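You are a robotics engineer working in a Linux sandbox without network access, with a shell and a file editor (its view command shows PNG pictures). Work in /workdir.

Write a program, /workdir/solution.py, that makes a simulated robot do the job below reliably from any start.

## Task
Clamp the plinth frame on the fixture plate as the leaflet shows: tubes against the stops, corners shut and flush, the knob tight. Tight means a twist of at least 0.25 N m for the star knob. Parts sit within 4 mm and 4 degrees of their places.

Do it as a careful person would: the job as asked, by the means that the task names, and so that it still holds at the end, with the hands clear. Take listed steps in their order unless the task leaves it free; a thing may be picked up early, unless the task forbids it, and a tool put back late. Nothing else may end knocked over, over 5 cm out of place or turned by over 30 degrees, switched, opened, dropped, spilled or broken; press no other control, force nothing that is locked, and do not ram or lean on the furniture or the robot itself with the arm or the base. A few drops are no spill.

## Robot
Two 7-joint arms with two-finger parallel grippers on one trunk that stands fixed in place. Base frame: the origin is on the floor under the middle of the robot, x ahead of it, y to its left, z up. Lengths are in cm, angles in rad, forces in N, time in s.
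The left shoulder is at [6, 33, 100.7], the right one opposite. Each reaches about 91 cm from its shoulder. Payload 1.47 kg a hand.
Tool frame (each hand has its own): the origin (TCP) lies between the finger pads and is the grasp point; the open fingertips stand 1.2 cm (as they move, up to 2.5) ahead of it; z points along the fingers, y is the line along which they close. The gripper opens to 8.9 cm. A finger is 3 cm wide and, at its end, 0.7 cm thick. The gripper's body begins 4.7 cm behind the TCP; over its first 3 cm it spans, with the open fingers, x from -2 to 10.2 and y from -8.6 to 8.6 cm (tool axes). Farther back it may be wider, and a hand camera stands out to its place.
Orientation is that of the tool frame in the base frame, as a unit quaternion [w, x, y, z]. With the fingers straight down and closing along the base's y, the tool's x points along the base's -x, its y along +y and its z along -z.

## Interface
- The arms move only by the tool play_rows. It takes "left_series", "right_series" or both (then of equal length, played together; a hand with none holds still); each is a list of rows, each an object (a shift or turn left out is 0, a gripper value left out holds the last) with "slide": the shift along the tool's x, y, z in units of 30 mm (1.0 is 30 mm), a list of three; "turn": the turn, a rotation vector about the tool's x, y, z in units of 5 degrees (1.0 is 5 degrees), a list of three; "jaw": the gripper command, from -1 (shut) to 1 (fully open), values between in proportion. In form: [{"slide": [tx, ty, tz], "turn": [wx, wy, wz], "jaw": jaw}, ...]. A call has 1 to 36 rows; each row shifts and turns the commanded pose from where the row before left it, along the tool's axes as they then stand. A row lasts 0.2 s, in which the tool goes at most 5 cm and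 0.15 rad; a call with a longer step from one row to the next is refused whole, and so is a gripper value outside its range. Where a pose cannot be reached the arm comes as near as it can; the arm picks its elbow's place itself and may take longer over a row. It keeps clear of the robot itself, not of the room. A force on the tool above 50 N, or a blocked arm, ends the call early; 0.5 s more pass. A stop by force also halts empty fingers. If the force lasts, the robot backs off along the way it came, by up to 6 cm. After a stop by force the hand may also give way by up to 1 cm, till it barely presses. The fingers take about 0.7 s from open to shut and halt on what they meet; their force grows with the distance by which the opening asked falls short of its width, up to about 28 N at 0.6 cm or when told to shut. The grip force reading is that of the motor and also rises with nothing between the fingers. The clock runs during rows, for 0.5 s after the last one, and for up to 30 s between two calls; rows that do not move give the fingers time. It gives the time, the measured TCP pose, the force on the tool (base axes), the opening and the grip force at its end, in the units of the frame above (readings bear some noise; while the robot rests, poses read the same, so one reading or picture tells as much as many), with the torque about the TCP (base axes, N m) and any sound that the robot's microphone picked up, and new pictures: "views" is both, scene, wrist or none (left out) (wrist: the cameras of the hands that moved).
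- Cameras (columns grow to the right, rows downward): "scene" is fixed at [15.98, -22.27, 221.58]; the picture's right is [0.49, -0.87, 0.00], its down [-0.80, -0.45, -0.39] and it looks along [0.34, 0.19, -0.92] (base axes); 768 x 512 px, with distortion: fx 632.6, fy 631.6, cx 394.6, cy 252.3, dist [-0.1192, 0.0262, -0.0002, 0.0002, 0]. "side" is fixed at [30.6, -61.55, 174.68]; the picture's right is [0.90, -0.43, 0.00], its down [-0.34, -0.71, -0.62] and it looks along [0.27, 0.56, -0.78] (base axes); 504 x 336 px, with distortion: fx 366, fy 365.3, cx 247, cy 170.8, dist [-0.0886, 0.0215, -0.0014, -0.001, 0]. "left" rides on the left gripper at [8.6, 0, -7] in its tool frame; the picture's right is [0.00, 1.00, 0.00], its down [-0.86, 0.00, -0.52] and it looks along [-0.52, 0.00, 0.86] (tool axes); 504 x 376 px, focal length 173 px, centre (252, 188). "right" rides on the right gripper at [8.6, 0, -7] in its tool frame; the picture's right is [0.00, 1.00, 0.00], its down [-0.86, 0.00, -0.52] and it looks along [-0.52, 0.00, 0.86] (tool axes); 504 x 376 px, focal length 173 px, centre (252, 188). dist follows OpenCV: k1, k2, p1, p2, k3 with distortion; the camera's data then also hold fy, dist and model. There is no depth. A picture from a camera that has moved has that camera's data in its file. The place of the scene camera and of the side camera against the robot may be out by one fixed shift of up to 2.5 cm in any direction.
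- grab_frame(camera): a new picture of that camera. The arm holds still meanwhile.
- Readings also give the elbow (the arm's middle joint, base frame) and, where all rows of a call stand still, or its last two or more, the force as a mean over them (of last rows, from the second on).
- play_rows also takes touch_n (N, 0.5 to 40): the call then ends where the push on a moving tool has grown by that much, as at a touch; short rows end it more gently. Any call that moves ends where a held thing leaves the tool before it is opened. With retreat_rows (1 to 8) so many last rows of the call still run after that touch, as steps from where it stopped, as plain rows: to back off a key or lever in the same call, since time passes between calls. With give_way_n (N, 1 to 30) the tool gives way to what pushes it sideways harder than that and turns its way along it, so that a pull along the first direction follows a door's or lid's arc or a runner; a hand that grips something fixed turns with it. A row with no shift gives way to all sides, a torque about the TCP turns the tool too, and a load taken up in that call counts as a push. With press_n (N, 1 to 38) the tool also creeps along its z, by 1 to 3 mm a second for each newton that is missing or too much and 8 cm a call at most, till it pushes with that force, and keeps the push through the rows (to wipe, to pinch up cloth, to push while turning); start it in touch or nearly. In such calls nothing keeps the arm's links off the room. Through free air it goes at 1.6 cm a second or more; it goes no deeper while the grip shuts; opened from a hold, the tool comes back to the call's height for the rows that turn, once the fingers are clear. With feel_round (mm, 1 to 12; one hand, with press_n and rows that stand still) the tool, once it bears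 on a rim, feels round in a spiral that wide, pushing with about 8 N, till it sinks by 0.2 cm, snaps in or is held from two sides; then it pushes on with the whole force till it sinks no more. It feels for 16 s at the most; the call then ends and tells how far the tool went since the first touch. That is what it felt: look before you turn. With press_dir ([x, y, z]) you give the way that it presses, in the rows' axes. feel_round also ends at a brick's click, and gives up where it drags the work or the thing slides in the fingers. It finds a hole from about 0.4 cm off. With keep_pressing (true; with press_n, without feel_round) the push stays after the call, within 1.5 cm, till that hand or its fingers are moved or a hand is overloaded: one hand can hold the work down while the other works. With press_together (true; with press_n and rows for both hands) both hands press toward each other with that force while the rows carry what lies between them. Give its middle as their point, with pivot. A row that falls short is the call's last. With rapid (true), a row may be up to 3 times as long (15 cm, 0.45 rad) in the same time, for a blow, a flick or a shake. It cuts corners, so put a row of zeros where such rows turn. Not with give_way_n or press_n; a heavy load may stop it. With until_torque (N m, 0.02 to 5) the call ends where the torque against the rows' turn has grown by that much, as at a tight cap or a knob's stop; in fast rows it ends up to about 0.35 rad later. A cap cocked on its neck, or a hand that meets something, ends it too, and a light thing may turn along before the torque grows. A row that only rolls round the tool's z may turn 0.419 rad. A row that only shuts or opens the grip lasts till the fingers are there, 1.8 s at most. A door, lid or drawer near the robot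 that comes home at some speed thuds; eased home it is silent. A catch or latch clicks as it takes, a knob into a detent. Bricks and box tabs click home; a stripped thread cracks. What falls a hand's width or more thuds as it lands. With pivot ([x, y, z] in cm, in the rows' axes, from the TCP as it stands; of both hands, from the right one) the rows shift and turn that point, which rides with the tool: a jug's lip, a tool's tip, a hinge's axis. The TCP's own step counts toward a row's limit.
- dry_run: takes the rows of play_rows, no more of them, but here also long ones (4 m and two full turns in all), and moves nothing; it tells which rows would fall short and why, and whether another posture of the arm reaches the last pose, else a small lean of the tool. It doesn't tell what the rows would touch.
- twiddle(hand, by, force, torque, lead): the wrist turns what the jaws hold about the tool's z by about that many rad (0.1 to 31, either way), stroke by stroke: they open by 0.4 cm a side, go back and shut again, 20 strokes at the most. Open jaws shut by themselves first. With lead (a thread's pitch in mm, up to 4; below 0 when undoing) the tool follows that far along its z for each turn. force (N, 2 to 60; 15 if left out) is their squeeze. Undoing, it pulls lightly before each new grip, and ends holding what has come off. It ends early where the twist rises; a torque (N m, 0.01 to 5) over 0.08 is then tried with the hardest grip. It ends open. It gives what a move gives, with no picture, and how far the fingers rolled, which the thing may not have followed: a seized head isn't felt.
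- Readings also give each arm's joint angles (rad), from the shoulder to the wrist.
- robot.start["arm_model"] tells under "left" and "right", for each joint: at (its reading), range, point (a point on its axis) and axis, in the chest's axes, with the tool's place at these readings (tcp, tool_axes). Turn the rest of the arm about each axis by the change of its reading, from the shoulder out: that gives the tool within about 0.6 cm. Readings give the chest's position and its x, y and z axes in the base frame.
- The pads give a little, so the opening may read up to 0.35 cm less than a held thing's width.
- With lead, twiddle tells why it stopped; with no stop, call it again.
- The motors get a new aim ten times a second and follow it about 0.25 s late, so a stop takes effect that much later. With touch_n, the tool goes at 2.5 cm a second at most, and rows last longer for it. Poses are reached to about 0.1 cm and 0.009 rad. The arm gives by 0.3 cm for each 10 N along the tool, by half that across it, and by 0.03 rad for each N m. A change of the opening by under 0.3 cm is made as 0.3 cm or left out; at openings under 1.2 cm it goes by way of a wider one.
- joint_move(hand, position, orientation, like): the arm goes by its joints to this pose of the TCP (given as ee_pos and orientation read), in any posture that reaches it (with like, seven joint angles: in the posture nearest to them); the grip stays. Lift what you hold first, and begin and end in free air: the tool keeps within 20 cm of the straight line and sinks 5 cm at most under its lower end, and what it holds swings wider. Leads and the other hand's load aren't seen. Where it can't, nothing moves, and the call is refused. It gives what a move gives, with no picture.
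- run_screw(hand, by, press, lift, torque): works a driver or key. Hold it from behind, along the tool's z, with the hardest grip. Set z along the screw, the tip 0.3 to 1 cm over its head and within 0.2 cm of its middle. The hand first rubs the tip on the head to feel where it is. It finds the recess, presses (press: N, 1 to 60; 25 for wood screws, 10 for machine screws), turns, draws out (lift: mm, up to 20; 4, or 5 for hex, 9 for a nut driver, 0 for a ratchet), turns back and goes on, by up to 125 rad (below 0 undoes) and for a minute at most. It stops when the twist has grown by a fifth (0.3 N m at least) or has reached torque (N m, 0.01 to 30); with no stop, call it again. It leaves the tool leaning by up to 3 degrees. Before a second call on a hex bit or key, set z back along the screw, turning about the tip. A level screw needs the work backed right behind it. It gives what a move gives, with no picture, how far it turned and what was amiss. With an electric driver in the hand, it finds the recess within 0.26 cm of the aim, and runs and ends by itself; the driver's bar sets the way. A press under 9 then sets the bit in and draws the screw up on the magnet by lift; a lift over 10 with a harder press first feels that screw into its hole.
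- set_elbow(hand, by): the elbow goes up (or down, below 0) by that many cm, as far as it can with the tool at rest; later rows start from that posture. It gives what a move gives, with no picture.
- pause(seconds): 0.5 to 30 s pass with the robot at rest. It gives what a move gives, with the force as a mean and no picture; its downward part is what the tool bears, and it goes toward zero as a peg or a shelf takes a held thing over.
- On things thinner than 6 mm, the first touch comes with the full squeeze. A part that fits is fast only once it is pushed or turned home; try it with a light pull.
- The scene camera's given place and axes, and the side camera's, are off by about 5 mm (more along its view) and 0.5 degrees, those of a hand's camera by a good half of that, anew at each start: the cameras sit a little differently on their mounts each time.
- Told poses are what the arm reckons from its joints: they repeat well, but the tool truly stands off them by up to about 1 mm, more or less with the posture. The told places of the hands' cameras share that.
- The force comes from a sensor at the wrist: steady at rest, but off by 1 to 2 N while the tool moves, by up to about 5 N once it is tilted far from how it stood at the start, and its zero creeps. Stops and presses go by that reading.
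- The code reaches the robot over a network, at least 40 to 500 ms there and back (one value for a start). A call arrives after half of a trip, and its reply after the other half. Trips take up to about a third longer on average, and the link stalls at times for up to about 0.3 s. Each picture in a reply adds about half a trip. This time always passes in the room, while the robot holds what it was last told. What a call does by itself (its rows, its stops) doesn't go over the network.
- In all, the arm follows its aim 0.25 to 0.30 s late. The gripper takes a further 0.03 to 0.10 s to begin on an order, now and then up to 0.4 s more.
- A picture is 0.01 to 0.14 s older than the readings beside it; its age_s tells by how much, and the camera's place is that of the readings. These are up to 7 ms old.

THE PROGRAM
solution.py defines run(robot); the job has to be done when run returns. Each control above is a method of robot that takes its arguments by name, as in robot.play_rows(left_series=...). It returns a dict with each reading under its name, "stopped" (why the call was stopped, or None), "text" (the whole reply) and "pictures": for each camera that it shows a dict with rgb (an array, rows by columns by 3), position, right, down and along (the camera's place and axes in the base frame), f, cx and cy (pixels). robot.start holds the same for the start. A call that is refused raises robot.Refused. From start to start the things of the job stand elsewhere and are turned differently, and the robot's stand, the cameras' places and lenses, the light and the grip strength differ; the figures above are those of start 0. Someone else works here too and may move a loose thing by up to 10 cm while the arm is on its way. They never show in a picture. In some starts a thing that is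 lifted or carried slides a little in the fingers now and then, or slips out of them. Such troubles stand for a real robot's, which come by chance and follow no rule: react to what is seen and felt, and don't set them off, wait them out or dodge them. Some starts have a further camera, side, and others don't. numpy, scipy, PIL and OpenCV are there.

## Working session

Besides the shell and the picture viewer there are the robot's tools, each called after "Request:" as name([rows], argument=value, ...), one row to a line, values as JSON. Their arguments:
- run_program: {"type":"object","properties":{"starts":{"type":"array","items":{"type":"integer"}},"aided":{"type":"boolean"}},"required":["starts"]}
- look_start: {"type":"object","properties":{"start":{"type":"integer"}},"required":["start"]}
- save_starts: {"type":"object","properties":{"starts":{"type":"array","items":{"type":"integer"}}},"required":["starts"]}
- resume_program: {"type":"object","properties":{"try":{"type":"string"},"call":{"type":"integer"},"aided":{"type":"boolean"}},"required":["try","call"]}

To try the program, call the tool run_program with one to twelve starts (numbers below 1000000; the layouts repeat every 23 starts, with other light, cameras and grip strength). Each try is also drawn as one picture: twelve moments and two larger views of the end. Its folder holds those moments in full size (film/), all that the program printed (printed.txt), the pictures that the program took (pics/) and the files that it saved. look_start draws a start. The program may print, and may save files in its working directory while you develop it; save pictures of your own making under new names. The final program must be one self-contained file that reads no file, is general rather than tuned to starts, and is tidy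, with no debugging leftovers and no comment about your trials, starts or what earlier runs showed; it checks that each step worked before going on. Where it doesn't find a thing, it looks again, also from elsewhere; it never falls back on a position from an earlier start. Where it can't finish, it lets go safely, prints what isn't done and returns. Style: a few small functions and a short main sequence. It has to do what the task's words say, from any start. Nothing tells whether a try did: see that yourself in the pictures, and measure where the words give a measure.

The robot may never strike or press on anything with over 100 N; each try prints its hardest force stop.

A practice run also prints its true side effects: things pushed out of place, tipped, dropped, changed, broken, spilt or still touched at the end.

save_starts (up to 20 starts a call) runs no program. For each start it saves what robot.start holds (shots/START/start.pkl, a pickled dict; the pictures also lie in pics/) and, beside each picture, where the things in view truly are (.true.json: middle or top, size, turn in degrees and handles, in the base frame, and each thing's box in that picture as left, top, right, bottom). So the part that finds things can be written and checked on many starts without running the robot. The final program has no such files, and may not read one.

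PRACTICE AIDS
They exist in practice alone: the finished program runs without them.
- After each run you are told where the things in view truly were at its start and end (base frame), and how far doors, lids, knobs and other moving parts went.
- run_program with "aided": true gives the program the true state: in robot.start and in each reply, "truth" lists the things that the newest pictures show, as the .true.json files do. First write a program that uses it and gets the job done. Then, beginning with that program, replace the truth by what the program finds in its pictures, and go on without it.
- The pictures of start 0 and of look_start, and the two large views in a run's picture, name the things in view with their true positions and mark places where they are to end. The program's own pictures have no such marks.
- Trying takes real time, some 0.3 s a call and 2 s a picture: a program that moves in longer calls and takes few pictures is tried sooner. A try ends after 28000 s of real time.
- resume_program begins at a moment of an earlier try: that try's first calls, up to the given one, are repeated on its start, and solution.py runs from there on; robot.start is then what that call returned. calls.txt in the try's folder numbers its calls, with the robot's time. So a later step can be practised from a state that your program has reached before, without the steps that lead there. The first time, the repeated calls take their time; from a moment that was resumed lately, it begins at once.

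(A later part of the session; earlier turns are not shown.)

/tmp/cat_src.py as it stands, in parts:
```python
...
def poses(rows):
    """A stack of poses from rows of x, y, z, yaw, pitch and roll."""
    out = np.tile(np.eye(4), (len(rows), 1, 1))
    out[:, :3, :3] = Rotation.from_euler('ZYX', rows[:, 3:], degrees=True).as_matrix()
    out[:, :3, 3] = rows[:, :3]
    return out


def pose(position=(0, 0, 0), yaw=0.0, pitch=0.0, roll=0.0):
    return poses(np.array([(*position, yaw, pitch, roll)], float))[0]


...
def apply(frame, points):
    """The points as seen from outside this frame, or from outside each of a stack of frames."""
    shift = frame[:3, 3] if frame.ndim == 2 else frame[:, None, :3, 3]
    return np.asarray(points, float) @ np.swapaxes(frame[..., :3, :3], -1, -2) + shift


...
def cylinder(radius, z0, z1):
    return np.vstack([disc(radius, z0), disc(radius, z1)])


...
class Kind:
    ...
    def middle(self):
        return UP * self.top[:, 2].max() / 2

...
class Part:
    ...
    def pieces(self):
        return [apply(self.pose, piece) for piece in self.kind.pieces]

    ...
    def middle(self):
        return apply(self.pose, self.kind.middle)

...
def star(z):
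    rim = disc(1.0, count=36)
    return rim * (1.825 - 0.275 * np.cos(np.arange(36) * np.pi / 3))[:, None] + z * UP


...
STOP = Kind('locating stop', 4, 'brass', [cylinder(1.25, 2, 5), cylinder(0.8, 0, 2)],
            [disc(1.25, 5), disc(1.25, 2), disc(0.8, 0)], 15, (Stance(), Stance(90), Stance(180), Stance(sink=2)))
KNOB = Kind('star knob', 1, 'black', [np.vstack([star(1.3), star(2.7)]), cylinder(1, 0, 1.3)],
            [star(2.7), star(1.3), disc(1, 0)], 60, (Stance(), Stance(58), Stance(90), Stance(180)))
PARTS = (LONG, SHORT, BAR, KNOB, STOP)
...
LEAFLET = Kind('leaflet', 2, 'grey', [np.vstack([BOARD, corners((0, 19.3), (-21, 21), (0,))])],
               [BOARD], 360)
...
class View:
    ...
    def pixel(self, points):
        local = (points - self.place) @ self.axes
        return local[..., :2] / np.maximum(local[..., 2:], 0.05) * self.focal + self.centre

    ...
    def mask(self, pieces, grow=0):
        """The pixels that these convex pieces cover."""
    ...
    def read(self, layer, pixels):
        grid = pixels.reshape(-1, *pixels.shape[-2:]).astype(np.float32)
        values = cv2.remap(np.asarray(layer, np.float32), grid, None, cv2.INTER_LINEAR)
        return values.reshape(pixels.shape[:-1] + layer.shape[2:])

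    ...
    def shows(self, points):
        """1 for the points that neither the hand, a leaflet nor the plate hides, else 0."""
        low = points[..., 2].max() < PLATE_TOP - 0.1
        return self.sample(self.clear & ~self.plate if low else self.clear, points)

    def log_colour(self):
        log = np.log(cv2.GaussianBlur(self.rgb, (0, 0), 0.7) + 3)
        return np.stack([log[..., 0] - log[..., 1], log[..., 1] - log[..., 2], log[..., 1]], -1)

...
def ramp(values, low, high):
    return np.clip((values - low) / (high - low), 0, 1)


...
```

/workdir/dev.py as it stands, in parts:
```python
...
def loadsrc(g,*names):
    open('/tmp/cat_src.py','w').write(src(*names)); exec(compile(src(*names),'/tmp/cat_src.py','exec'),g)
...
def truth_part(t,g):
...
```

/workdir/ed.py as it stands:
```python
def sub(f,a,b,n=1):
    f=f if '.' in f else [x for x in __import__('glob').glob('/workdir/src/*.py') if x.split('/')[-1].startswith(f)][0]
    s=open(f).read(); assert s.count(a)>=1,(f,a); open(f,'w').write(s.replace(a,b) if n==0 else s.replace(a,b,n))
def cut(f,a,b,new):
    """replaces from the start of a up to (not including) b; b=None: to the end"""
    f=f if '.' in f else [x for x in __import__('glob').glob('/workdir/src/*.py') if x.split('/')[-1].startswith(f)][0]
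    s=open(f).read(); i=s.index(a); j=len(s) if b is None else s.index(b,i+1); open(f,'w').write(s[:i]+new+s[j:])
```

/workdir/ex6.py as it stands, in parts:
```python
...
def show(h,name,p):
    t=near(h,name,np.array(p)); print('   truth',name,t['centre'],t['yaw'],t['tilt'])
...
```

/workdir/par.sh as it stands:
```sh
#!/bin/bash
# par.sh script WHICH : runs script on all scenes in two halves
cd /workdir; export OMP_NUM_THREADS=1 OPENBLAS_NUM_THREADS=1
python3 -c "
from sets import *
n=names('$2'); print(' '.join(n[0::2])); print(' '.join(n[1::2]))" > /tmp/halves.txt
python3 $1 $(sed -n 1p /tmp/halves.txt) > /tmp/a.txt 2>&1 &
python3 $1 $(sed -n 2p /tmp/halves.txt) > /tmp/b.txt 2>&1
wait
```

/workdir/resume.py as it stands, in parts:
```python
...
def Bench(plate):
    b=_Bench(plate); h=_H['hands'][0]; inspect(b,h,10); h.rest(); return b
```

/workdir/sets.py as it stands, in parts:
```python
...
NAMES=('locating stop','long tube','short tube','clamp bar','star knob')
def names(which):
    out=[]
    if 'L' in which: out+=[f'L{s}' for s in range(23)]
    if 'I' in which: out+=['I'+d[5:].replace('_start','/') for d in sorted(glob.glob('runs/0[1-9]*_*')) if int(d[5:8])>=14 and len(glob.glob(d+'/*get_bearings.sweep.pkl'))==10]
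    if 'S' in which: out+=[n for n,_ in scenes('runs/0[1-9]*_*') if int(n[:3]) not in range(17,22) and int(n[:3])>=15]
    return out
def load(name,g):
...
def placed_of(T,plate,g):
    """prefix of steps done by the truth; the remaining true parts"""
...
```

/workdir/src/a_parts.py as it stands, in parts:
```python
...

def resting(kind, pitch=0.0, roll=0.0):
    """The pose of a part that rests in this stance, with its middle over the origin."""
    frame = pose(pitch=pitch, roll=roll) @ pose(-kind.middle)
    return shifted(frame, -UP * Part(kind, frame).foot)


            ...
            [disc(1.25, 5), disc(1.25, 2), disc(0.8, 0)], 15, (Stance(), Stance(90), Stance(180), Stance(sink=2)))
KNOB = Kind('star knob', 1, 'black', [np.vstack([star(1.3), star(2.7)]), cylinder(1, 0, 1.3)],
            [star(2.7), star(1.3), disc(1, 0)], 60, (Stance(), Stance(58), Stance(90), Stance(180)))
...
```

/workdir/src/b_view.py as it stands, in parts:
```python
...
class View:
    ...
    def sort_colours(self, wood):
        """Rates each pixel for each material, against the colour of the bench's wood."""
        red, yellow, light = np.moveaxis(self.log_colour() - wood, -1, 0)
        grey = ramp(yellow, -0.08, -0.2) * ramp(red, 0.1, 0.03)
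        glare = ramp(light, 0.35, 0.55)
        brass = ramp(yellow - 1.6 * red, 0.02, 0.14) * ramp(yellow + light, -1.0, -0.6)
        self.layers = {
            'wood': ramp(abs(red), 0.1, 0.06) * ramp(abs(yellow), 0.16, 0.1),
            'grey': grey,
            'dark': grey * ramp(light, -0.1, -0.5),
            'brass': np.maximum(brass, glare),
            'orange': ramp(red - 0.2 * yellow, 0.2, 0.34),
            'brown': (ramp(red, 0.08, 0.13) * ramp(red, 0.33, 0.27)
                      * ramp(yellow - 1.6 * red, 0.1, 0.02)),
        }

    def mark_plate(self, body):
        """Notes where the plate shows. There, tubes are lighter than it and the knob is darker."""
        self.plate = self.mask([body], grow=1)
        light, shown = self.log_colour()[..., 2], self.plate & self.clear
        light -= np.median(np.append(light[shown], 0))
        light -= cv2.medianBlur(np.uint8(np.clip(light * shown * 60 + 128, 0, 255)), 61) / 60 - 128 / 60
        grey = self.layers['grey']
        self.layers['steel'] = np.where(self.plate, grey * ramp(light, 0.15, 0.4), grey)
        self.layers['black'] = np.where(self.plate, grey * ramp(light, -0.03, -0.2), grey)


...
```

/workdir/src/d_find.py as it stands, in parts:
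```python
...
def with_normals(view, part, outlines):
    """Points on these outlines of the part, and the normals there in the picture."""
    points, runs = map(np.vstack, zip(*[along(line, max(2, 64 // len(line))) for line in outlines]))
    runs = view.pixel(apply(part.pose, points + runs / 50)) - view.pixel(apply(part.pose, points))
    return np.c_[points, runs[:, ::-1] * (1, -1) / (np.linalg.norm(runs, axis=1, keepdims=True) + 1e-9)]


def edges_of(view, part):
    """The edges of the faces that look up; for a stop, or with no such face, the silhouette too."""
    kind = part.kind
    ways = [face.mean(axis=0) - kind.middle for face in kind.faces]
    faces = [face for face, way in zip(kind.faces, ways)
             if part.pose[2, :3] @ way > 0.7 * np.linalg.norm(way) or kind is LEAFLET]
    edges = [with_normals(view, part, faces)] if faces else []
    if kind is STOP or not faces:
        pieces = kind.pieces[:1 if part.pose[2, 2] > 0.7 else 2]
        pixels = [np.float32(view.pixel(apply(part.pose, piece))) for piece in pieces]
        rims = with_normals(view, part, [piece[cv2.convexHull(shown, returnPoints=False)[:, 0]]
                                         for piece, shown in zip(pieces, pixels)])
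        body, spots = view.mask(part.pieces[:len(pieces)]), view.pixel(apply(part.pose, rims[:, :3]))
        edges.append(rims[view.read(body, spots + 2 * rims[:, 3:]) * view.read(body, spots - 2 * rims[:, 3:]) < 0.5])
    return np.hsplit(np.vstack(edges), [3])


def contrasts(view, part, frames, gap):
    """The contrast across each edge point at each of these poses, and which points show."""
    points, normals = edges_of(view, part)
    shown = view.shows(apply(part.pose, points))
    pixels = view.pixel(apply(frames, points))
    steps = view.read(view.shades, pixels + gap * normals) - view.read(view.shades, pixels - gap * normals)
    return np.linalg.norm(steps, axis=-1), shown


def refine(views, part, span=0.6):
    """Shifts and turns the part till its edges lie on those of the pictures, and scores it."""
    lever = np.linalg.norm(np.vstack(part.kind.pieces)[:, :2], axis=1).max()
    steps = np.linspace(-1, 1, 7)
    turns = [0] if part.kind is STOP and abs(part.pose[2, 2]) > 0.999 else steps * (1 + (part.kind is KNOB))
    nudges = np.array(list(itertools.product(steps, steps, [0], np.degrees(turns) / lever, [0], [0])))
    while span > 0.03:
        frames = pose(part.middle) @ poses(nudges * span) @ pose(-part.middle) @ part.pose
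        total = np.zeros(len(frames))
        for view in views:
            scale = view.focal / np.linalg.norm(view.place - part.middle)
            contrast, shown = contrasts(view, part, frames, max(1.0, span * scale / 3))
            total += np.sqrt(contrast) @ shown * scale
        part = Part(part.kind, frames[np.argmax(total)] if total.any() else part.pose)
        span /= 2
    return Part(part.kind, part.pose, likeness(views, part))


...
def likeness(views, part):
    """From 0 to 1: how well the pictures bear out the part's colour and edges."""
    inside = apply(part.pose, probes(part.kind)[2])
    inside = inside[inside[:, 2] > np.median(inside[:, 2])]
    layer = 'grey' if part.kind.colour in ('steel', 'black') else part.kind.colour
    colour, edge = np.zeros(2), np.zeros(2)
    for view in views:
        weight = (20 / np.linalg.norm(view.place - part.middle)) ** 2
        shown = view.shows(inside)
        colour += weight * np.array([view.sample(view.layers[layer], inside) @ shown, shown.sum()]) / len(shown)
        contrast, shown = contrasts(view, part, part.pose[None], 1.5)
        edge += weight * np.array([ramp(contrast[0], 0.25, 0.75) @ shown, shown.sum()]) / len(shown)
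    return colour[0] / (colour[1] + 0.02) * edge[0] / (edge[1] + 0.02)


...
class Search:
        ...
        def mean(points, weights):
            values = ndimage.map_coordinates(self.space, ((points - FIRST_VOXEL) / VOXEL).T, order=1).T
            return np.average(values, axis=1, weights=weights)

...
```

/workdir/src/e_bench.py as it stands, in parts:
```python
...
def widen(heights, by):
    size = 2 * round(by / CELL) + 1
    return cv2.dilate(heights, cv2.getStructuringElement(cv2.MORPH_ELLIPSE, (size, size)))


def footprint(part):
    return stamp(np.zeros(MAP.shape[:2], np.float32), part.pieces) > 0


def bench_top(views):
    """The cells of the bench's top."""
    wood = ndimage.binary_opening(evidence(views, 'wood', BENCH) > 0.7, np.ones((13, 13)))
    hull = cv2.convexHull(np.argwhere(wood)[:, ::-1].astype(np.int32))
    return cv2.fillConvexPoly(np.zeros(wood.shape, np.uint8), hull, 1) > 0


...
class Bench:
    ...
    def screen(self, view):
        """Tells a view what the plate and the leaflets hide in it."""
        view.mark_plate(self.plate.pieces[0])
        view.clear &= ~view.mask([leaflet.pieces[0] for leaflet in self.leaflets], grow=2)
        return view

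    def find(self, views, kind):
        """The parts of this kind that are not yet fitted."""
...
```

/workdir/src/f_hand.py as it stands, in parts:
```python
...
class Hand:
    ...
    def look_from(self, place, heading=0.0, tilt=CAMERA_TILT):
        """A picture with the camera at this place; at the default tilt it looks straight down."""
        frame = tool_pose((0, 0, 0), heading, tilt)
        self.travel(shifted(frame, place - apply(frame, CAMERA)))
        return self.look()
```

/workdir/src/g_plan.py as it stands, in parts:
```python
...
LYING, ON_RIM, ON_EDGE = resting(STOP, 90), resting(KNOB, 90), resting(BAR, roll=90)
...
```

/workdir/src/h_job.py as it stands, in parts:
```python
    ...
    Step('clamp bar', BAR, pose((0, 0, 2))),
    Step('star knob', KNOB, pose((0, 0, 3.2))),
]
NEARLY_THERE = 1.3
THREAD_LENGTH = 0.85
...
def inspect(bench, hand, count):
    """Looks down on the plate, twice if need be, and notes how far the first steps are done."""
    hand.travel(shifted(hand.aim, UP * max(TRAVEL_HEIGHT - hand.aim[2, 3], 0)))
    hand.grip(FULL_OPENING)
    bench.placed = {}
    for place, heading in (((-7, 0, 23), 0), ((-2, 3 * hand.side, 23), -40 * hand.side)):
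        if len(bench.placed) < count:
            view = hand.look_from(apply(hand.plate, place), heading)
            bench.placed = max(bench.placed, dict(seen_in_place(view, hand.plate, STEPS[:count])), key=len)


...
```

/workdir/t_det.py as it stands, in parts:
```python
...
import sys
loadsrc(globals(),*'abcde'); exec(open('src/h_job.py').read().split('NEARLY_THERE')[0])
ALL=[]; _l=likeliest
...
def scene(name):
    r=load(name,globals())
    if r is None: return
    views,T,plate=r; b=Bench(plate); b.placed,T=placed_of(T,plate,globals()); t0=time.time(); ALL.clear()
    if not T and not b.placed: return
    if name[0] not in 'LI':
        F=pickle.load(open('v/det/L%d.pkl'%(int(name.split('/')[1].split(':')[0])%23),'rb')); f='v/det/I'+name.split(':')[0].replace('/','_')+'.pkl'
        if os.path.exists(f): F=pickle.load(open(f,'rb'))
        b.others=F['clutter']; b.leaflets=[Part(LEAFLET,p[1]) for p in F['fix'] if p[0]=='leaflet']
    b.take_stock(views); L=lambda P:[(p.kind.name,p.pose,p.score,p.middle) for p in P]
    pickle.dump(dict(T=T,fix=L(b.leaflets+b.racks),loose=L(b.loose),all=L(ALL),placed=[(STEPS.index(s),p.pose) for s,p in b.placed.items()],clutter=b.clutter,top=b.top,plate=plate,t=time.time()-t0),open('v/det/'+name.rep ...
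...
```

```bash
cd /workdir && export OMP_NUM_THREADS=1; cp -r src src_v3; cat > t_knob.py <<'E'
from sets import *
import sys
loadsrc(globals(),*'abcde'); exec(open('src/h_job.py').read().split('NEARLY_THERE')[0])
ALL=[]; _l=likeliest
def likeliest(parts,count,least):
    parts=list(parts); ALL.extend(parts); return _l(parts,count,least)
def scene(name):
    r=load(name,globals())
    if r is None: return
    views,T,plate=r; b=Bench(plate); b.placed,T=placed_of(T,plate,globals()); ALL.clear()
    k=[t for t in T if t['name']=='star knob']
    if not k: return
    k=k[0]; lay=int(name[1:]) if name[0]=='L' else int(name.split('/')[1].split(':')[0])%23
    F=pickle.load(open('v/det/L%d.pkl'%lay,'rb')); b.leaflets=[Part(LEAFLET,p[1]) for p in F['fix'] if p[0]=='leaflet']
    b.top=bench_top([b.screen(v) for v in views]); b.loose=[truth_part(t,globals()) for t in T if t['name'] in NAMES[1:4] and t['tilt']<2]
    b.find(views,KNOB); c=np.array(k['centre'])
    near=[p for p in ALL if np.linalg.norm((p.middle-c)[:2])<2.5]; far=[p for p in ALL if p not in near]
    n=max(near,key=lambda p:p.score,default=None); f=max(far,key=lambda p:p.score,default=None); tl=lambda p:np.degrees(np.arccos(np.clip(p.pose[2,2],-1,1)))
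    o=[p.score for p in near if abs(tl(p)-k['tilt'])>20]
    print(name,'%.2f %.2f %.2f %.0f %.0f %.2f'%((n.score,f.score if f else 0,np.linalg.norm((n.middle-c)[:2]),tl(n),k['tilt'],max(o,default=0)) if n else (0,f.score if f else 0,9,0,k['tilt'],0)),c.tolist(),f.middle.round().tolist() if f else '',flush=True)
for n in sys.argv[1:]: scene(n)
E
cat > t_knob2.py <<'E'
import numpy as np
R=[l.split(None,7) for f in 'ab' for l in open(f'/tmp/{f}.txt')]; A=np.array([[float(x) for x in r[1:7]] for r in R])
bad=(A[:,0]<=A[:,1])|(A[:,2]>.5)|(abs(A[:,3]-A[:,4])>15)
print(len(A),'bad',bad.sum(),'true pct',np.percentile(A[~bad,0],[0,5,25,50]),'false pct',np.percentile(A[:,1],[50,90,100]),'margin to wrong stance',np.percentile((A[:,0]-A[:,5])[~bad],[5,25,50]).round(2))
for r,b,a in sorted(zip(R,bad,A.tolist())):
    if b or a[0]<.62: print(' '.join(r).strip().replace(', ',','))
E
time ./par.sh t_knob.py LIS; python3 t_knob2.py
```

```text
162 bad 53 true pct [0.65 0.73 0.77 0.79] false pct [0.58  0.649 0.74 ] margin to wrong stance [0.01 0.02 0.03]
015/14:055 0.77 0.56 0.44 58 0 0.77 [60.4,-21.1,75.3] [67.0,53.0,76.0]
015/14:097 0.77 0.55 0.43 58 0 0.77 [60.4,-21.1,75.3] [54.0,52.0,76.0]
015/4:042 0.78 0.63 0.35 90 0 0.78 [61.5,-12.8,75.3] [68.0,8.0,82.0]
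015/6:039 0.75 0.60 0.40 58 0 0.75 [59.1,-10.7,75.3] [67.0,53.0,76.0]
015/6:069 0.75 0.55 0.42 58 0 0.75 [59.1,-10.7,75.3] [54.0,53.0,76.0]
016/23:049 0.63 0.68 0.05 180 180 0.00 [53.0,0.1,79.3] [49.0,28.0,76.0]
016/23:064 0.00 0.63 9.00 0 180 0.00 [53.0,0.1,79.3] [49.0,28.0,76.0]
016/24:049 0.75 0.65 0.48 58 0 0.75 [51.9,-11.1,75.3] [55.0,53.0,76.0]
016/25:026 0.77 0.55 0.33 58 0 0.77 [60.7,-22.7,75.3] [68.0,52.0,75.0]
016/26:049 0.59 0.63 0.68 90 90 0.56 [58.3,-25.7,75.9] [42.0,23.0,76.0]
016/26:062 0.65 0.71 0.10 90 90 0.49 [58.3,-25.7,75.9] [35.0,22.0,76.0]
016/28:138 0.70 0.74 0.08 180 180 0.65 [56.2,31.2,75.3] [38.0,22.0,76.0]
022/2:051 0.78 0.57 0.31 58 0 0.78 [60.7,-22.7,75.3] [68.0,53.0,76.0]
022/4:036 0.76 0.67 0.30 90 0 0.76 [61.5,-12.8,75.3] [68.0,8.0,82.0]
024/10:061 0.77 0.70 0.40 58 0 0.77 [45.7,-13.0,75.3] [43.0,40.0,76.0]
024/12:055 0.74 0.56 0.44 58 0 0.74 [60.4,-27.1,75.3] [67.0,52.0,76.0]
024/5:065 0.72 0.56 0.16 58 0 0.72 [45.4,-13.8,75.3] [67.0,52.0,75.0]
024/6:047 0.75 0.63 0.47 58 0 0.75 [59.1,-10.7,75.3] [68.0,8.0,82.0]
024/6:061 0.74 0.60 0.43 90 0 0.74 [59.1,-10.7,75.3] [67.0,53.0,76.0]
024/6:075 0.74 0.65 0.40 58 0 0.74 [59.1,-10.7,75.3] [55.0,53.0,76.0]
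024/6:089 0.76 0.59 0.45 58 0 0.76 [59.1,-10.7,75.3] [68.0,4.0,83.0]
024/6:103 0.76 0.58 0.43 90 0 0.76 [59.1,-10.7,75.3] [67.0,53.0,76.0]
024/8:036 0.76 0.63 0.52 58 0 0.76 [45.3,-18.1,75.3] [68.0,4.0,82.0]
024/9:026 0.80 0.56 0.25 58 0 0.80 [53.8,-24.7,75.3] [66.0,79.0,76.0]
024/9:090 0.60 0.61 0.17 65 61 0.55 [44.7,6.4,75.6] [68.0,3.0,83.0]
024/9:118 0.55 0.65 0.64 90 90 0.00 [45.4,-1.9,75.9] [55.0,53.0,76.0]
024/9:131 0.00 0.62 9.00 0 90 0.00 [45.4,-1.9,75.9] [68.0,4.0,83.0]
024/9:145 0.00 0.57 9.00 0 90 0.00 [45.4,-1.9,75.9] [53.0,60.0,75.0]
024/9:157 0.55 0.60 0.69 90 90 0.51 [45.4,-1.9,75.9] [67.0,53.0,76.0]
024/9:171 0.00 0.63 9.00 0 90 0.00 [45.4,-1.9,75.9] [68.0,4.0,83.0]
024/9:185 0.00 0.57 9.00 0 90 0.00 [45.4,-1.9,75.9] [54.0,-2.0,80.0]
024/9:197 0.53 0.63 0.14 90 90 0.51 [45.4,-1.9,75.9] [57.0,54.0,76.0]
024/9:209 0.00 0.63 9.00 0 90 0.00 [45.4,-1.9,75.9] [68.0,4.0,83.0]
024/9:223 0.00 0.62 9.00 0 90 0.00 [45.4,-1.9,75.9] [69.0,54.0,76.0]
024/9:237 0.55 0.64 0.70 90 90 0.52 [45.4,-1.9,75.9] [57.0,54.0,76.0]
024/9:251 0.00 0.62 9.00 0 90 0.00 [45.4,-1.9,75.9] [68.0,4.0,83.0]
024/9:265 0.00 0.61 9.00 0 90 0.00 [45.4,-1.9,75.9] [54.0,-3.0,80.0]
I016/24 0.76 0.55 0.42 58 0 0.76 [51.9,-11.1,75.3] [68.0,53.0,75.0]
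I024/10 0.76 0.63 0.42 58 0 0.76 [45.7,-13.0,75.3] [55.0,53.0,76.0]
I024/5 0.72 0.58 0.44 58 0 0.72 [45.4,-13.8,75.3] [56.0,53.0,76.0]
I024/6 0.74 0.61 0.40 58 0 0.74 [59.1,-10.7,75.3] [67.0,53.0,76.0]
I024/9 0.77 0.62 0.25 58 0 0.77 [53.8,-24.7,75.3] [55.0,53.0,76.0]
L0 0.78 0.57 0.31 58 0 0.78 [54.1,-14.8,75.3] [67.0,52.0,76.0]
L1 0.77 0.56 0.36 58 0 0.77 [51.9,-11.1,75.3] [68.0,53.0,75.0]
L12 0.77 0.57 0.59 58 0 0.77 [60.4,-27.1,75.3] [56.0,53.0,76.0]
L13 0.78 0.57 0.51 58 0 0.78 [61.6,-25.7,75.3] [67.0,53.0,76.0]
L19 0.82 0.56 0.51 58 0 0.82 [40.9,-18.4,75.3] [67.0,53.0,75.0]
L2 0.76 0.59 0.27 58 0 0.76 [60.7,-22.7,75.3] [68.0,53.0,75.0]
L20 0.77 0.56 0.40 58 0 0.77 [54.9,-24.4,75.3] [67.0,53.0,75.0]
L21 0.77 0.55 0.52 58 0 0.77 [57.1,-10.7,75.3] [66.0,53.0,76.0]
L22 0.82 0.55 0.63 58 0 0.82 [42.3,-18.3,75.3] [68.0,53.0,75.0]
L4 0.78 0.52 0.19 90 0 0.78 [61.5,-12.8,75.3] [54.0,57.0,75.0]
L7 0.75 0.57 0.25 58 0 0.75 [55.1,-20.4,75.3] [56.0,53.0,76.0]
real	7m10.913s
user	13m56.000s
sys	0m7.387s
```

```bash
cd /workdir && export OMP_NUM_THREADS=1; cat > /tmp/e.py <<'E'
import sys; sys.path.insert(0,'/workdir')
from ed import *
sub('a_parts',"""def resting(kind""",'''def lobes(k):
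    """One of the three pairs of opposite lobes that make up the knob's star."""
    return np.vstack([np.roll(star(z), -6 * k - half, axis=0)[:7] for z in (1.3, 2.7) for half in (0, 18)])


def resting(kind''')
sub('a_parts',"[np.vstack([star(1.3), star(2.7)]), cylinder(1, 0, 1.3)]","[*map(lobes, range(3)), cylinder(1, 0, 1.3)]")
cut('d_',"def edges_of(view, part):","def contrasts(",'''def silhouette(view, part, pieces):
    """Points and normals along the outer edge of these pieces of the part."""
    placed = [apply(part.pose, piece) for piece in pieces]
    hulls = [cv2.convexHull(np.float32(view.pixel(piece)), returnPoints=False)[:, 0] for piece in placed]
    rims = with_normals(view, part, [piece[hull] for piece, hull in zip(pieces, hulls)])
    body, spots = view.mask(placed), view.pixel(apply(part.pose, rims[:, :3]))
    return rims[view.read(body, spots + 2 * rims[:, 3:]) * view.read(body, spots - 2 * rims[:, 3:]) < 0.5]


def edges_of(view, part):
    """The edges of the faces that look up; for a round part, or with no such face, the silhouette."""
    kind = part.kind
    ways = [face.mean(axis=0) - kind.middle for face in kind.faces]
    faces = [face for face, way in zip(kind.faces, ways)
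             if part.pose[2, :3] @ way > 0.7 * np.linalg.norm(way) or kind is LEAFLET]
    edges = [with_normals(view, part, faces)] if faces and kind is not KNOB else []
    if kind.is_round or not faces:
        pin_hidden = kind is STOP and part.pose[2, 2] > 0.7
        edges.append(silhouette(view, part, kind.pieces[:1] if pin_hidden else kind.pieces))
    return np.hsplit(np.vstack(edges), [3])


''')
E
python3 /tmp/e.py; cat > /tmp/d.py <<'E'
import sys; sys.path.insert(0,'/workdir'); names_=sys.argv[1:]; sys.argv=sys.argv[:1]
exec(open('t_knob.py').read())
_r=refine
def refine(views,rough,span):
    p=_r(views,rough,span); G.append((rough.score,p.score,p.middle,np.degrees(np.arccos(p.pose[2,2])))); return p
for n in names_:
    G=[]; t0=time.time(); scene(n); print(round(time.time()-t0),' | '.join('%.2f %.2f %s %.0f'%(a,b,str(c.round().astype(int).tolist()).replace(' ',''),d) for a,b,c,d in sorted(G,key=lambda g:-g[0]-g[1])[:7]))
E
python3 /tmp/d.py 024/9:026 024/9:118 024/9:131 024/9:090 024/6:061 L4 016/23:064 016/26:049
```

```text
024/9:026 0.84 0.58 0.04 0 0 0.81 [53.8, -24.7, 75.3] [67.0, 53.0, 75.0]
8 0.75 0.93 [54,-25,75] 0 | 0.73 0.90 [54,-25,76] 58 | 0.68 0.88 [54,-25,76] 90 | 0.54 0.62 [67,53,75] 180 | 0.55 0.60 [54,-25,75] 180 | 0.49 0.64 [56,53,76] 90 | 0.46 0.65 [67,60,76] 58
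024/9:118 0.60 0.68 0.60 90 90 0.57 [45.4, -1.9, 75.9] [55.0, 53.0, 76.0]
14 0.51 0.86 [55,53,76] 58 | 0.41 0.81 [55,52,76] 42 | 0.47 0.73 [45,-2,76] 90 | 0.51 0.68 [67,52,76] 21 | 0.55 0.62 [67,53,76] 90 | 0.57 0.60 [67,53,75] 0 | 0.54 0.63 [59,53,76] 58
024/9:131 0.53 0.65 0.53 63 90 0.53 [45.4, -1.9, 75.9] [68.0, 8.0, 83.0]
14 0.49 0.81 [68,8,83] 58 | 0.55 0.72 [68,3,82] 58 | 0.54 0.72 [68,5,83] 58 | 0.52 0.67 [68,53,75] 180 | 0.55 0.63 [68,3,83] 180 | 0.48 0.69 [68,8,82] 90 | 0.51 0.66 [55,53,75] 180
024/9:090 0.62 0.65 0.13 54 61 0.62 [44.7, 6.4, 75.6] [68.0, 4.0, 82.0]
13 0.55 0.76 [68,4,82] 58 | 0.53 0.75 [69,4,82] 90 | 0.46 0.77 [45,6,76] 54 | 0.51 0.73 [44,6,76] 90 | 0.54 0.66 [68,4,83] 58 | 0.50 0.69 [55,53,75] 180 | 0.55 0.64 [44,6,76] 58
024/6:061 0.78 0.60 0.05 0 0 0.75 [59.1, -10.7, 75.3] [67.0, 53.0, 75.0]
7 0.61 0.95 [59,-11,75] 0 | 0.65 0.85 [59,-11,76] 58 | 0.63 0.86 [59,-11,76] 90 | 0.55 0.65 [67,53,75] nan | 0.50 0.67 [68,54,75] 180 | 0.53 0.64 [60,-11,75] 180 | 0.52 0.61 [54,53,76] 58
L4 0.84 0.57 0.18 0 0 0.80 [61.5, -12.8, 75.3] [67.0, 58.0, 75.0]
6 0.75 0.94 [61,-13,75] 0 | 0.71 0.88 [62,-13,76] 90 | 0.73 0.81 [62,-12,76] 58 | 0.59 0.71 [62,-13,75] 180 | 0.46 0.68 [67,58,75] 180 | 0.48 0.59 [59,57,76] 58 | 0.51 0.55 [54,57,76] 58
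016/23:064 0.00 0.58 9.00 0 180 0.00 [53.0, 0.1, 79.3] [67.0, 53.0, 76.0]
15 0.55 0.61 [67,53,76] 90 | 0.60 0.51 [66,24,76] 58 | 0.54 0.56 [49,29,76] 90 | 0.47 0.62 [49,28,76] 55 | 0.49 0.59 [56,53,75] 180 | 0.51 0.55 [68,52,76] 19 | 0.47 0.58 [68,53,76] 170
016/26:049 0.66 0.64 0.61 90 90 0.58 [58.3, -25.7, 75.9] [42.0, 23.0, 76.0]
13 0.57 0.75 [59,-26,76] 90 | 0.60 0.67 [42,23,76] 58 | 0.60 0.62 [41,23,75] 180 | 0.53 0.65 [67,52,76] 58 | 0.63 0.54 [59,-26,76] 58 | 0.46 0.70 [56,52,76] 30 | 0.49 0.67 [42,23,76] 54/tmp/d.py:5: RuntimeWarning: invalid value encountered in arccos
  p=_r(views,rough,span); G.append((rough.score,p.score,p.middle,np.degrees(np.arccos(p.pose[2,2])))); return p
```

```bash
cd /workdir && export OMP_NUM_THREADS=1; cat > /tmp/e.py <<'E'
import sys; sys.path.insert(0,'/workdir')
from ed import *
cut('d_',"def contrasts(view","def refine(",'''def contrasts(view, part, frames, gap):
    """The contrast across each edge point at each of these poses, and which points show.

    Against the bench, the knob's edges count only as far as they go from grey to another colour.
    """
    points, normals = edges_of(view, part)
    shown = view.shows(apply(part.pose, points))
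    pixels = view.pixel(apply(frames, points))
    outer, inner = pixels + gap * normals, pixels - gap * normals
    contrast = np.linalg.norm(view.read(view.shades, outer) - view.read(view.shades, inner), axis=-1)
    if part.kind is KNOB:
        sharp = np.maximum(view.read(view.layers['grey'], inner) - view.read(view.layers['grey'], outer), 0)
        contrast = np.where(view.read(view.plate, outer) > 0.5, np.minimum(contrast, 0.7), 0.25 + sharp / 2)
    return contrast, shown


''')
sub('d_',"layer = 'grey' if part.kind.colour in ('steel', 'black') else part.kind.colour","layer = {'steel': 'grey', 'black': 'dark'}.get(part.kind.colour, part.kind.colour)")
E
python3 /tmp/e.py; sed -i 's/np.arccos(p.pose\[2,2\])/np.arccos(np.clip(p.pose[2,2],-1,1))/' /tmp/d.py; cp /tmp/d.py t_knob3.py; cat > /tmp/n.py <<'E'
import sys; sys.path.insert(0,'/workdir')
from sets import *
loadsrc(globals(),*'abcde')
views,T,plate=load('024/9:118',globals()); b=Bench(plate); [b.screen(v) for v in views]
p=Part(KNOB,pose((45.4,-1.9,74),90)@ON_RIM if 0 else pose((45.4,-1.9,74),-90)@resting(KNOB,90)); ims=[]
for v in views:
    if v.shows(p.middle[None,None])[0,0]<.5: continue
    pts,n=edges_of(v,p); px=v.pixel(apply(p.pose,pts)); c=v.pixel(p.middle); s=5
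    M=np.array([[s,0,100-s*c[0]],[0,s,100-s*c[1]]]); W=lambda a:cv2.warpAffine(np.float32(a),M,(200,200),flags=cv2.INTER_LINEAR)
    im=W(v.rgb)[...,::-1].astype(np.uint8).copy()
    for q,m in zip(px,n): q=(q-c)*s+100; cv2.line(im,tuple(q.astype(int)),tuple((q+6*m).astype(int)),(0,255,0),1)
    ims.append(np.vstack([im]+[np.dstack([W(v.layers[k])*255]*3).astype(np.uint8) for k in ('grey','dark')]))
cv2.imwrite('v/c.png',np.hstack(ims[:6]))
E
python3 /tmp/n.py
```

```text
(no output)
```

View /workdir/v/c.png

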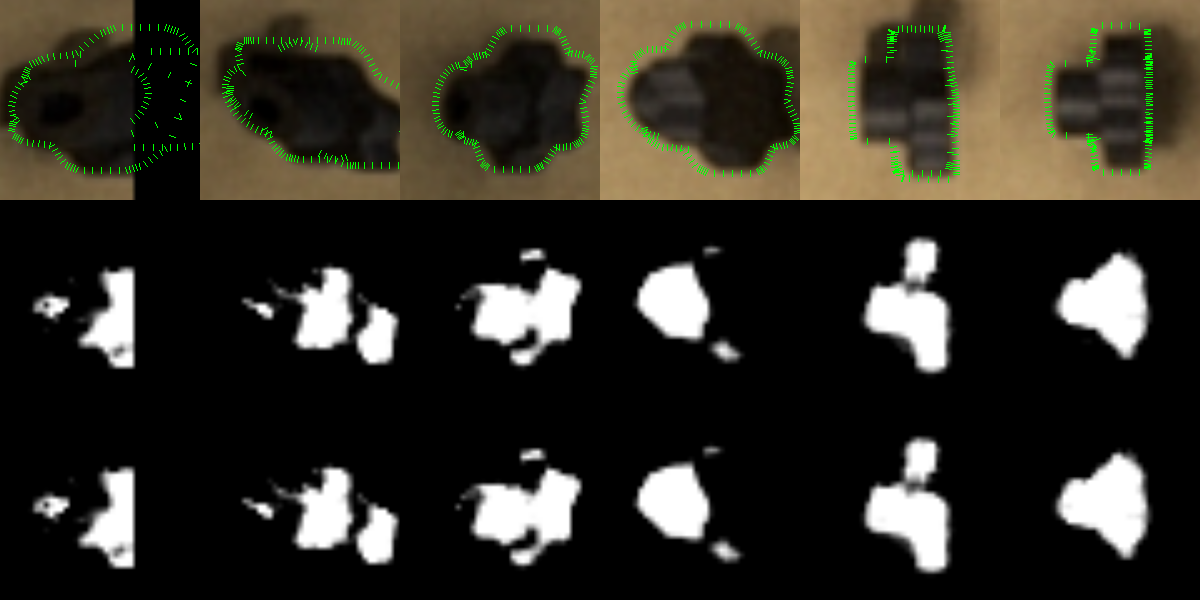

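```bash
cd /workdir && export OMP_NUM_THREADS=1; cat > /tmp/n.py <<'E'
import sys; sys.path.insert(0,'/workdir')
from sets import *
loadsrc(globals(),*'abcde')
for n in names('I')[::2]:
    r=load(n,globals())
    if r is None: continue
    views,T,plate=r; b=Bench(plate); k=[t for t in T if t['name']=='star knob']
    if not k: continue
    p=truth_part(k[0],globals()); p.pose=p.pose@pose(yaw=30); I=[];O=[]
    for v in views:
        b.screen(v)
        if v.shows(p.middle[None,None])[0,0]<.5 or np.linalg.norm(v.place-p.middle)>45: continue
        m=v.mask(p.pieces); ok=v.clear&~v.plate; L=(v.log_colour()-v.wood)[...,2]; g=v.layers['grey']<.5
        I.append(L[ndimage.binary_erosion(m,iterations=2)&ok&g]); O.append(L[v.mask(p.pieces,8)&~v.mask(p.pieces,3)&ok&g])
    I=np.concatenate(I);O=np.concatenate(O); print(n,len(I),np.percentile(I,[10,50,90]) if len(I) else '',np.percentile(O,[1,5,25,50]))
E
python3 /tmp/n.py
```

```text
Traceback (most recent call last):
  File "/tmp/n.py", line 13, in <module>
    m=v.mask(p.pieces); ok=v.clear&~v.plate; L=(v.log_colour()-v.wood)[...,2]; g=v.layers['grey']<.5
                                                               ^^^^^^
AttributeError: 'View' object has no attribute 'wood'
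```

```bash
cd /workdir && export OMP_NUM_THREADS=1; sed -i 's/^for n in names/_s=View.sort_colours\ndef sc(v,w): v.wood=w; _s(v,w)\nView.sort_colours=sc\nfor n in names/' /tmp/n.py; python3 /tmp/n.py
```

```text
I014/15 334 [-2.33 -1.52 -0.97] [-0.9  -0.58 -0.18 -0.07]
I014/7 614 [-2.05 -1.54 -0.85] [-1.15 -0.77 -0.29 -0.09]
I015/13 583 [-2.1  -1.41 -0.99] [-0.76 -0.61 -0.22 -0.08]
I015/17 411 [-2.13 -1.81 -1.  ] [-0.82 -0.71 -0.43 -0.2 ]
I015/22 423 [-2.15 -1.63 -0.9 ] [-0.91 -0.76 -0.35 -0.04]
I015/6 179 [-1.94 -1.53 -1.35] [-1.53 -1.02 -0.61 -0.27]
I016/24 69 [-1.68 -1.17 -0.88] [-1.19 -0.87 -0.23 -0.15]
I016/26 506 [-2.22 -1.55 -0.95] [-1.2  -0.54 -0.26 -0.08]
I016/28 298 [-1.87 -1.64 -1.3 ] [-0.8  -0.63 -0.37 -0.1 ]
I022/1 83 [-1.52 -0.99 -0.75] [-1.16 -0.74 -0.26 -0.17]
I022/4 1019 [-2.01 -1.47 -0.7 ] [-0.96 -0.68 -0.42 -0.22]
I024/10 356 [-1.85 -1.61 -1.19] [-0.93 -0.7  -0.41 -0.11]
I024/12 635 [-2.14 -1.54 -1.1 ] [-0.76 -0.54 -0.25 -0.11]
I024/5 398 [-2.14 -1.68 -1.18] [-1.08 -0.89 -0.49 -0.11]
I024/8 545 [-1.93 -1.63 -0.84] [-0.76 -0.63 -0.29 -0.06]
```

```bash
cd /workdir && export OMP_NUM_THREADS=1; cat > /tmp/e.py <<'E'
import sys; sys.path.insert(0,'/workdir')
from ed import *
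sub('b_',"        glare = ramp(light, 0.35, 0.55)\n","        glare, gloom = ramp(light, 0.35, 0.55), ramp(light, -0.85, -1.15)\n")
sub('b_',"            'dark': grey * ramp(light, -0.1, -0.5),\n","            'dark': np.maximum(grey * ramp(light, -0.1, -0.5), gloom),\n")
sub('b_',"grey * ramp(light, -0.03, -0.2), grey)","grey * ramp(light, -0.03, -0.2), np.maximum(grey, dark))")
sub('b_',"        grey = self.layers['grey']\n","        grey, dark = self.layers['grey'], self.layers['dark']\n")
sub('d_',"view.read(view.layers['grey'], inner) - view.read(view.layers['grey'], outer)","view.read(view.layers['black'], inner) - view.read(view.layers['black'], outer)")
sub('d_',"go from grey to another colour","go from its colour to another")
sub('h_',"view = hand.look_from(apply(hand.plate, place), heading)","view = bench.screen(hand.look_from(apply(hand.plate, place), heading))")
E
python3 /tmp/e.py; python3 t_knob3.py 024/9:026 024/9:118 024/9:131 024/9:090 024/6:061 L4 016/23:064 016/26:049
```

```text
024/9:026 0.57 0.47 0.26 0 0 0.55 [53.8, -24.7, 75.3] [54.0, 53.0, 75.0]
17 0.77 0.38 [54,-25,75] 0 | 0.73 0.36 [54,-24,76] 58 | 0.69 0.39 [54,-25,76] 90 | 0.65 0.37 [54,-24,76] 22 | 0.61 0.39 [54,-25,76] 151 | 0.64 0.33 [54,-25,76] 28 | 0.59 0.36 [54,-24,76] 60
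024/9:118 0.56 0.47 0.16 90 90 0.52 [45.4, -1.9, 75.9] [67.0, 53.0, 76.0]
17 0.72 0.41 [45,-2,76] 90 | 0.71 0.34 [46,-2,76] 58 | 0.66 0.34 [46,-2,75] 0 | 0.60 0.37 [45,-2,76] 95 | 0.63 0.33 [45,-3,75] 180 | 0.57 0.38 [45,-3,76] 158 | 0.54 0.40 [67,53,76] 90
024/9:131 0.58 0.63 0.14 90 90 0.52 [45.4, -1.9, 75.9] [68.0, 4.0, 83.0]
18 0.54 0.72 [68,4,83] 58 | 0.55 0.69 [67,3,82] 90 | 0.55 0.68 [68,3,82] 58 | 0.73 0.44 [46,-2,76] 90 | 0.55 0.62 [68,2,83] 180 | 0.48 0.66 [68,9,82] 90 | 0.51 0.57 [68,2,81] 0
024/9:090 0.52 0.60 0.42 180 61 0.52 [44.7, 6.4, 75.6] [68.0, 3.0, 82.0]
17 0.55 0.66 [68,3,82] 90 | 0.53 0.60 [68,3,83] 180 | 0.40 0.69 [68,3,82] 157 | 0.50 0.58 [68,3,81] 0 | 0.56 0.51 [68,3,82] 58 | 0.44 0.63 [67,3,82] 30 | 0.64 0.39 [44,6,75] 180
024/6:061 0.62 0.52 0.10 0 0 0.57 [59.1, -10.7, 75.3] [61.0, 48.0, 76.0]
18 0.56 0.69 [59,-11,75] 0 | 0.61 0.52 [59,-11,76] 58 | 0.57 0.52 [59,-11,76] 90 | 0.60 0.45 [61,48,76] 90 | 0.50 0.51 [59,-11,76] 59 | 0.47 0.53 [59,-11,76] 156 | 0.49 0.50 [59,-11,76] 30
L4 0.62 0.47 0.26 0 0 0.60 [61.5, -12.8, 75.3] [61.0, 52.0, 76.0]
14 0.72 0.52 [61,-13,75] 0 | 0.71 0.50 [62,-13,76] 58 | 0.66 0.44 [62,-13,76] 90 | 0.63 0.48 [61,-13,76] 19 | 0.58 0.49 [61,-13,76] 155 | 0.57 0.50 [62,-13,76] 60 | 0.61 0.46 [61,-13,76] 28
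016/23:064 0.00 0.48 9.00 0 180 0.00 [53.0, 0.1, 79.3] [68.0, 53.0, 75.0]
17 0.58 0.38 [68,53,75] 180 | 0.53 0.38 [67,53,76] 90 | 0.55 0.33 [67,52,76] 58 | 0.58 0.28 [67,53,75] 0 | 0.53 0.33 [62,47,76] 90 | 0.61 0.24 [53,53,76] 58 | 0.54 0.31 [54,53,75] 180
016/26:049 0.71 0.44 0.06 90 90 0.52 [58.3, -25.7, 75.9] [62.0, 47.0, 76.0]
18 0.75 0.67 [58,-26,76] 90 | 0.65 0.43 [58,-26,76] 76 | 0.75 0.29 [58,-26,76] 58 | 0.71 0.33 [59,-25,75] 0 | 0.60 0.44 [59,-25,76] 84 | 0.59 0.35 [59,-25,76] 150 | 0.61 0.32 [58,-25,76] 30
```

```bash
cd /workdir && export OMP_NUM_THREADS=1; cat > /tmp/e.py <<'E'
import sys; sys.path.insert(0,'/workdir')
from ed import *
cut('d_',"def contrasts(view","def refine(",'''def contrasts(view, edges, frames, gap):
    """The contrast across each edge point, with the part at each of these poses."""
    points, normals = edges
    pixels = view.pixel(apply(frames, points))
    steps = view.read(view.shades, pixels + gap * normals) - view.read(view.shades, pixels - gap * normals)
    return np.linalg.norm(steps, axis=-1)


''')
sub('d_',"""            contrast, shown = contrasts(view, part, frames, max(1.0, span * scale / 3))
            total += np.sqrt(contrast) @ shown * scale
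""","""            edges = edges_of(view, part)
            contrast = contrasts(view, edges, frames, max(1.0, span * scale / 3))
            total += np.sqrt(contrast) @ view.shows(apply(part.pose, edges[0])) * scale
""")
sub('d_',"""        contrast, shown = contrasts(view, part, part.pose[None], 1.5)
        edge += weight * np.array([ramp(contrast[0], 0.25, 0.75) @ shown, shown.sum()]) / len(shown)
""","""        edges = edges_of(view, part)
        close, wide = [contrasts(view, edges, part.pose[None], gap)[0] for gap in (1.5, 4)]
        sharp = ramp(close, 0.25, 0.75) * (ramp(close / (wide + 0.01), 0.3, 0.65) if part.kind is KNOB else 1)
        shown = view.shows(apply(part.pose, edges[0]))
        edge += weight * np.array([sharp @ shown, shown.sum()]) / len(shown)
""")
E
python3 /tmp/e.py; python3 t_knob3.py 024/9:026 024/9:118 024/9:131 024/9:090 024/6:061 L4 016/23:064 016/26:049; python3 - <<'E'
import pickle,glob,numpy as np,collections
C=collections.Counter()
for f in glob.glob('v/det/*.pkl'):
    D=pickle.load(open(f,'rb'))
    for t in D['T']:
        ps=[p for p in D['loose'] if p[0]==t['name'] and np.linalg.norm(p[3]-t['centre'])<1.5]
        if ps and t['name'] in('locating stop','clamp bar'):
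            tl=np.degrees(np.arccos(np.clip(ps[0][1][2,2],-1,1))); d=abs(tl-t['tilt']) if 'stop' in t['name'] else abs(min(tl,180-tl)-min(t['tilt'],180-t['tilt']))
            C[t['name'],d>15]+=1
            if d>15: print(f[6:-4],t['name'],t['centre'],t['tilt'],round(tl))
print(C)
E
```

```text
024/9:026 0.73 0.50 0.05 0 0 0.58 [53.8, -24.7, 75.3] [67.0, 53.0, 75.0]
8 0.77 0.70 [54,-25,75] 0 | 0.73 0.44 [54,-24,76] 58 | 0.69 0.46 [54,-25,76] 90 | 0.64 0.44 [54,-25,75] 180 | 0.53 0.47 [67,53,75] 180 | 0.55 0.44 [61,47,76] 58 | 0.54 0.45 [62,47,76] 90
024/9:118 0.75 0.53 0.16 90 90 0.60 [45.4, -1.9, 75.9] [67.0, 53.0, 76.0]
9 0.72 0.78 [45,-2,76] 90 | 0.71 0.50 [45,-3,76] 58 | 0.66 0.48 [45,-2,75] 0 | 0.54 0.52 [67,53,76] 90 | 0.60 0.46 [68,53,75] 180 | 0.63 0.41 [45,-3,75] 180 | 0.59 0.44 [67,53,75] 0
024/9:131 0.73 0.56 0.15 90 90 0.58 [45.4, -1.9, 75.9] [68.0, 4.0, 83.0]
8 0.73 0.73 [45,-2,76] 90 | 0.71 0.46 [45,-3,76] 58 | 0.54 0.57 [68,4,83] 58 | 0.55 0.55 [68,3,82] 58 | 0.67 0.42 [45,-2,75] 0 | 0.63 0.44 [45,-2,75] 180 | 0.55 0.45 [68,3,83] 180
024/9:090 0.63 0.52 0.15 60 61 0.55 [44.7, 6.4, 75.6] [62.0, 47.0, 76.0]
15 0.57 0.68 [45,6,76] 60 | 0.59 0.58 [45,6,76] 53 | 0.67 0.42 [44,6,76] 58 | 0.64 0.45 [44,6,75] 180 | 0.63 0.45 [45,6,76] 90 | 0.63 0.43 [44,6,75] 0 | 0.55 0.48 [62,47,76] 90
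024/6:061 0.71 0.61 0.04 0 0 0.63 [59.1, -10.7, 75.3] [61.0, 48.0, 76.0]
16 0.56 0.86 [59,-11,75] 0 | 0.61 0.65 [59,-11,76] 58 | 0.60 0.62 [61,48,76] 90 | 0.57 0.62 [59,-11,76] 90 | 0.49 0.67 [59,-11,76] 30 | 0.50 0.64 [59,-11,76] 59 | 0.48 0.64 [59,-11,76] 101
L4 0.78 0.53 0.17 0 0 0.68 [61.5, -12.8, 75.3] [61.0, 52.0, 76.0]
7 0.72 0.85 [61,-13,75] 0 | 0.71 0.66 [61,-13,76] 58 | 0.66 0.54 [62,-13,76] 90 | 0.55 0.51 [61,52,76] 90 | 0.60 0.44 [62,52,76] 58 | 0.62 0.41 [61,-13,75] 180 | 0.58 0.43 [54,58,75] 180
016/23:064 0.00 0.52 9.00 0 180 0.00 [53.0, 0.1, 79.3] [67.0, 53.0, 76.0]
15 0.53 0.51 [67,53,76] 90 | 0.61 0.39 [53,53,76] 58 | 0.55 0.40 [68,53,76] 58 | 0.58 0.37 [68,54,75] 180 | 0.53 0.41 [62,47,76] 90 | 0.58 0.36 [68,53,75] 0 | 0.44 0.50 [61,47,76] 107
016/26:049 0.81 0.51 0.10 90 90 0.60 [58.3, -25.7, 75.9] [54.0, 53.0, 75.0]
8 0.75 0.87 [58,-26,76] 90 | 0.75 0.44 [58,-26,76] 58 | 0.71 0.41 [59,-25,75] 0 | 0.61 0.42 [54,53,75] 180 | 0.67 0.36 [59,-26,75] 180 | 0.52 0.46 [62,47,76] 90 | 0.52 0.39 [67,53,76] 90
016_27:064 locating stop [77.0, -3.7, 76.4] 123 90
016_27:034 locating stop [77.0, -3.7, 76.4] 123 160
Counter({('locating stop', np.False_): 218, ('clamp bar', np.False_): 95, ('locating stop', np.True_): 2})
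```

```bash
cd /workdir && export OMP_NUM_THREADS=1; python3 - <<'E'
from dev import *
loadsrc(globals(),*'abcde')
ims=[]
for n in ['L0','L4','L9','L13','I014_15','I015_6','I015_17','I016_24','I016_28']:
    D=pickle.load(open(f'v/det/{n}.pkl','rb')); c=(D['clutter']>74).astype(np.float32); cl=-widen(-widen(c,3),3)
    im=np.dstack([cl*120,c*255,c*255]).astype(np.uint8)
    K={k.name:k for k in PARTS}
    for p in D['loose']: im[footprint(Part(K[p[0]],p[1]))]=(0,0,255)
    im[~D['top']]+=50
    ims.append(im[::-1,::-1][40:280,:480]); print(n,round(min(p[2] for p in D['loose']),2),end=' ')
cv2.imwrite('v/c.png',cv2.resize(np.vstack([np.hstack(ims[i:i+3]) for i in (0,3,6)]),None,fx=.8,fy=.8,interpolation=cv2.INTER_AREA))
print(); print(np.sort([min(p[2] for p in pickle.load(open(f,'rb'))['loose']) for f in glob.glob('v/det/[LI]*')]))
E
```

```text
L0 0.75 L4 0.76 L9 0.74 L13 0.76 I014_15 0.79 I015_6 0.73 I015_17 0.7 I016_24 0.75 I016_28 0.73 
[0.61 0.68 0.7  0.72 0.72 0.72 0.73 0.73 0.74 0.74 0.74 0.75 0.75 0.75 0.76 0.76 0.76 0.76 0.76 0.76 0.76 0.76 0.76 0.77 0.77 0.77 0.77 0.77 0.78 0.78 0.78 0.78 0.78 0.78 0.79 0.79 0.79 0.79 0.79
 0.79]
```

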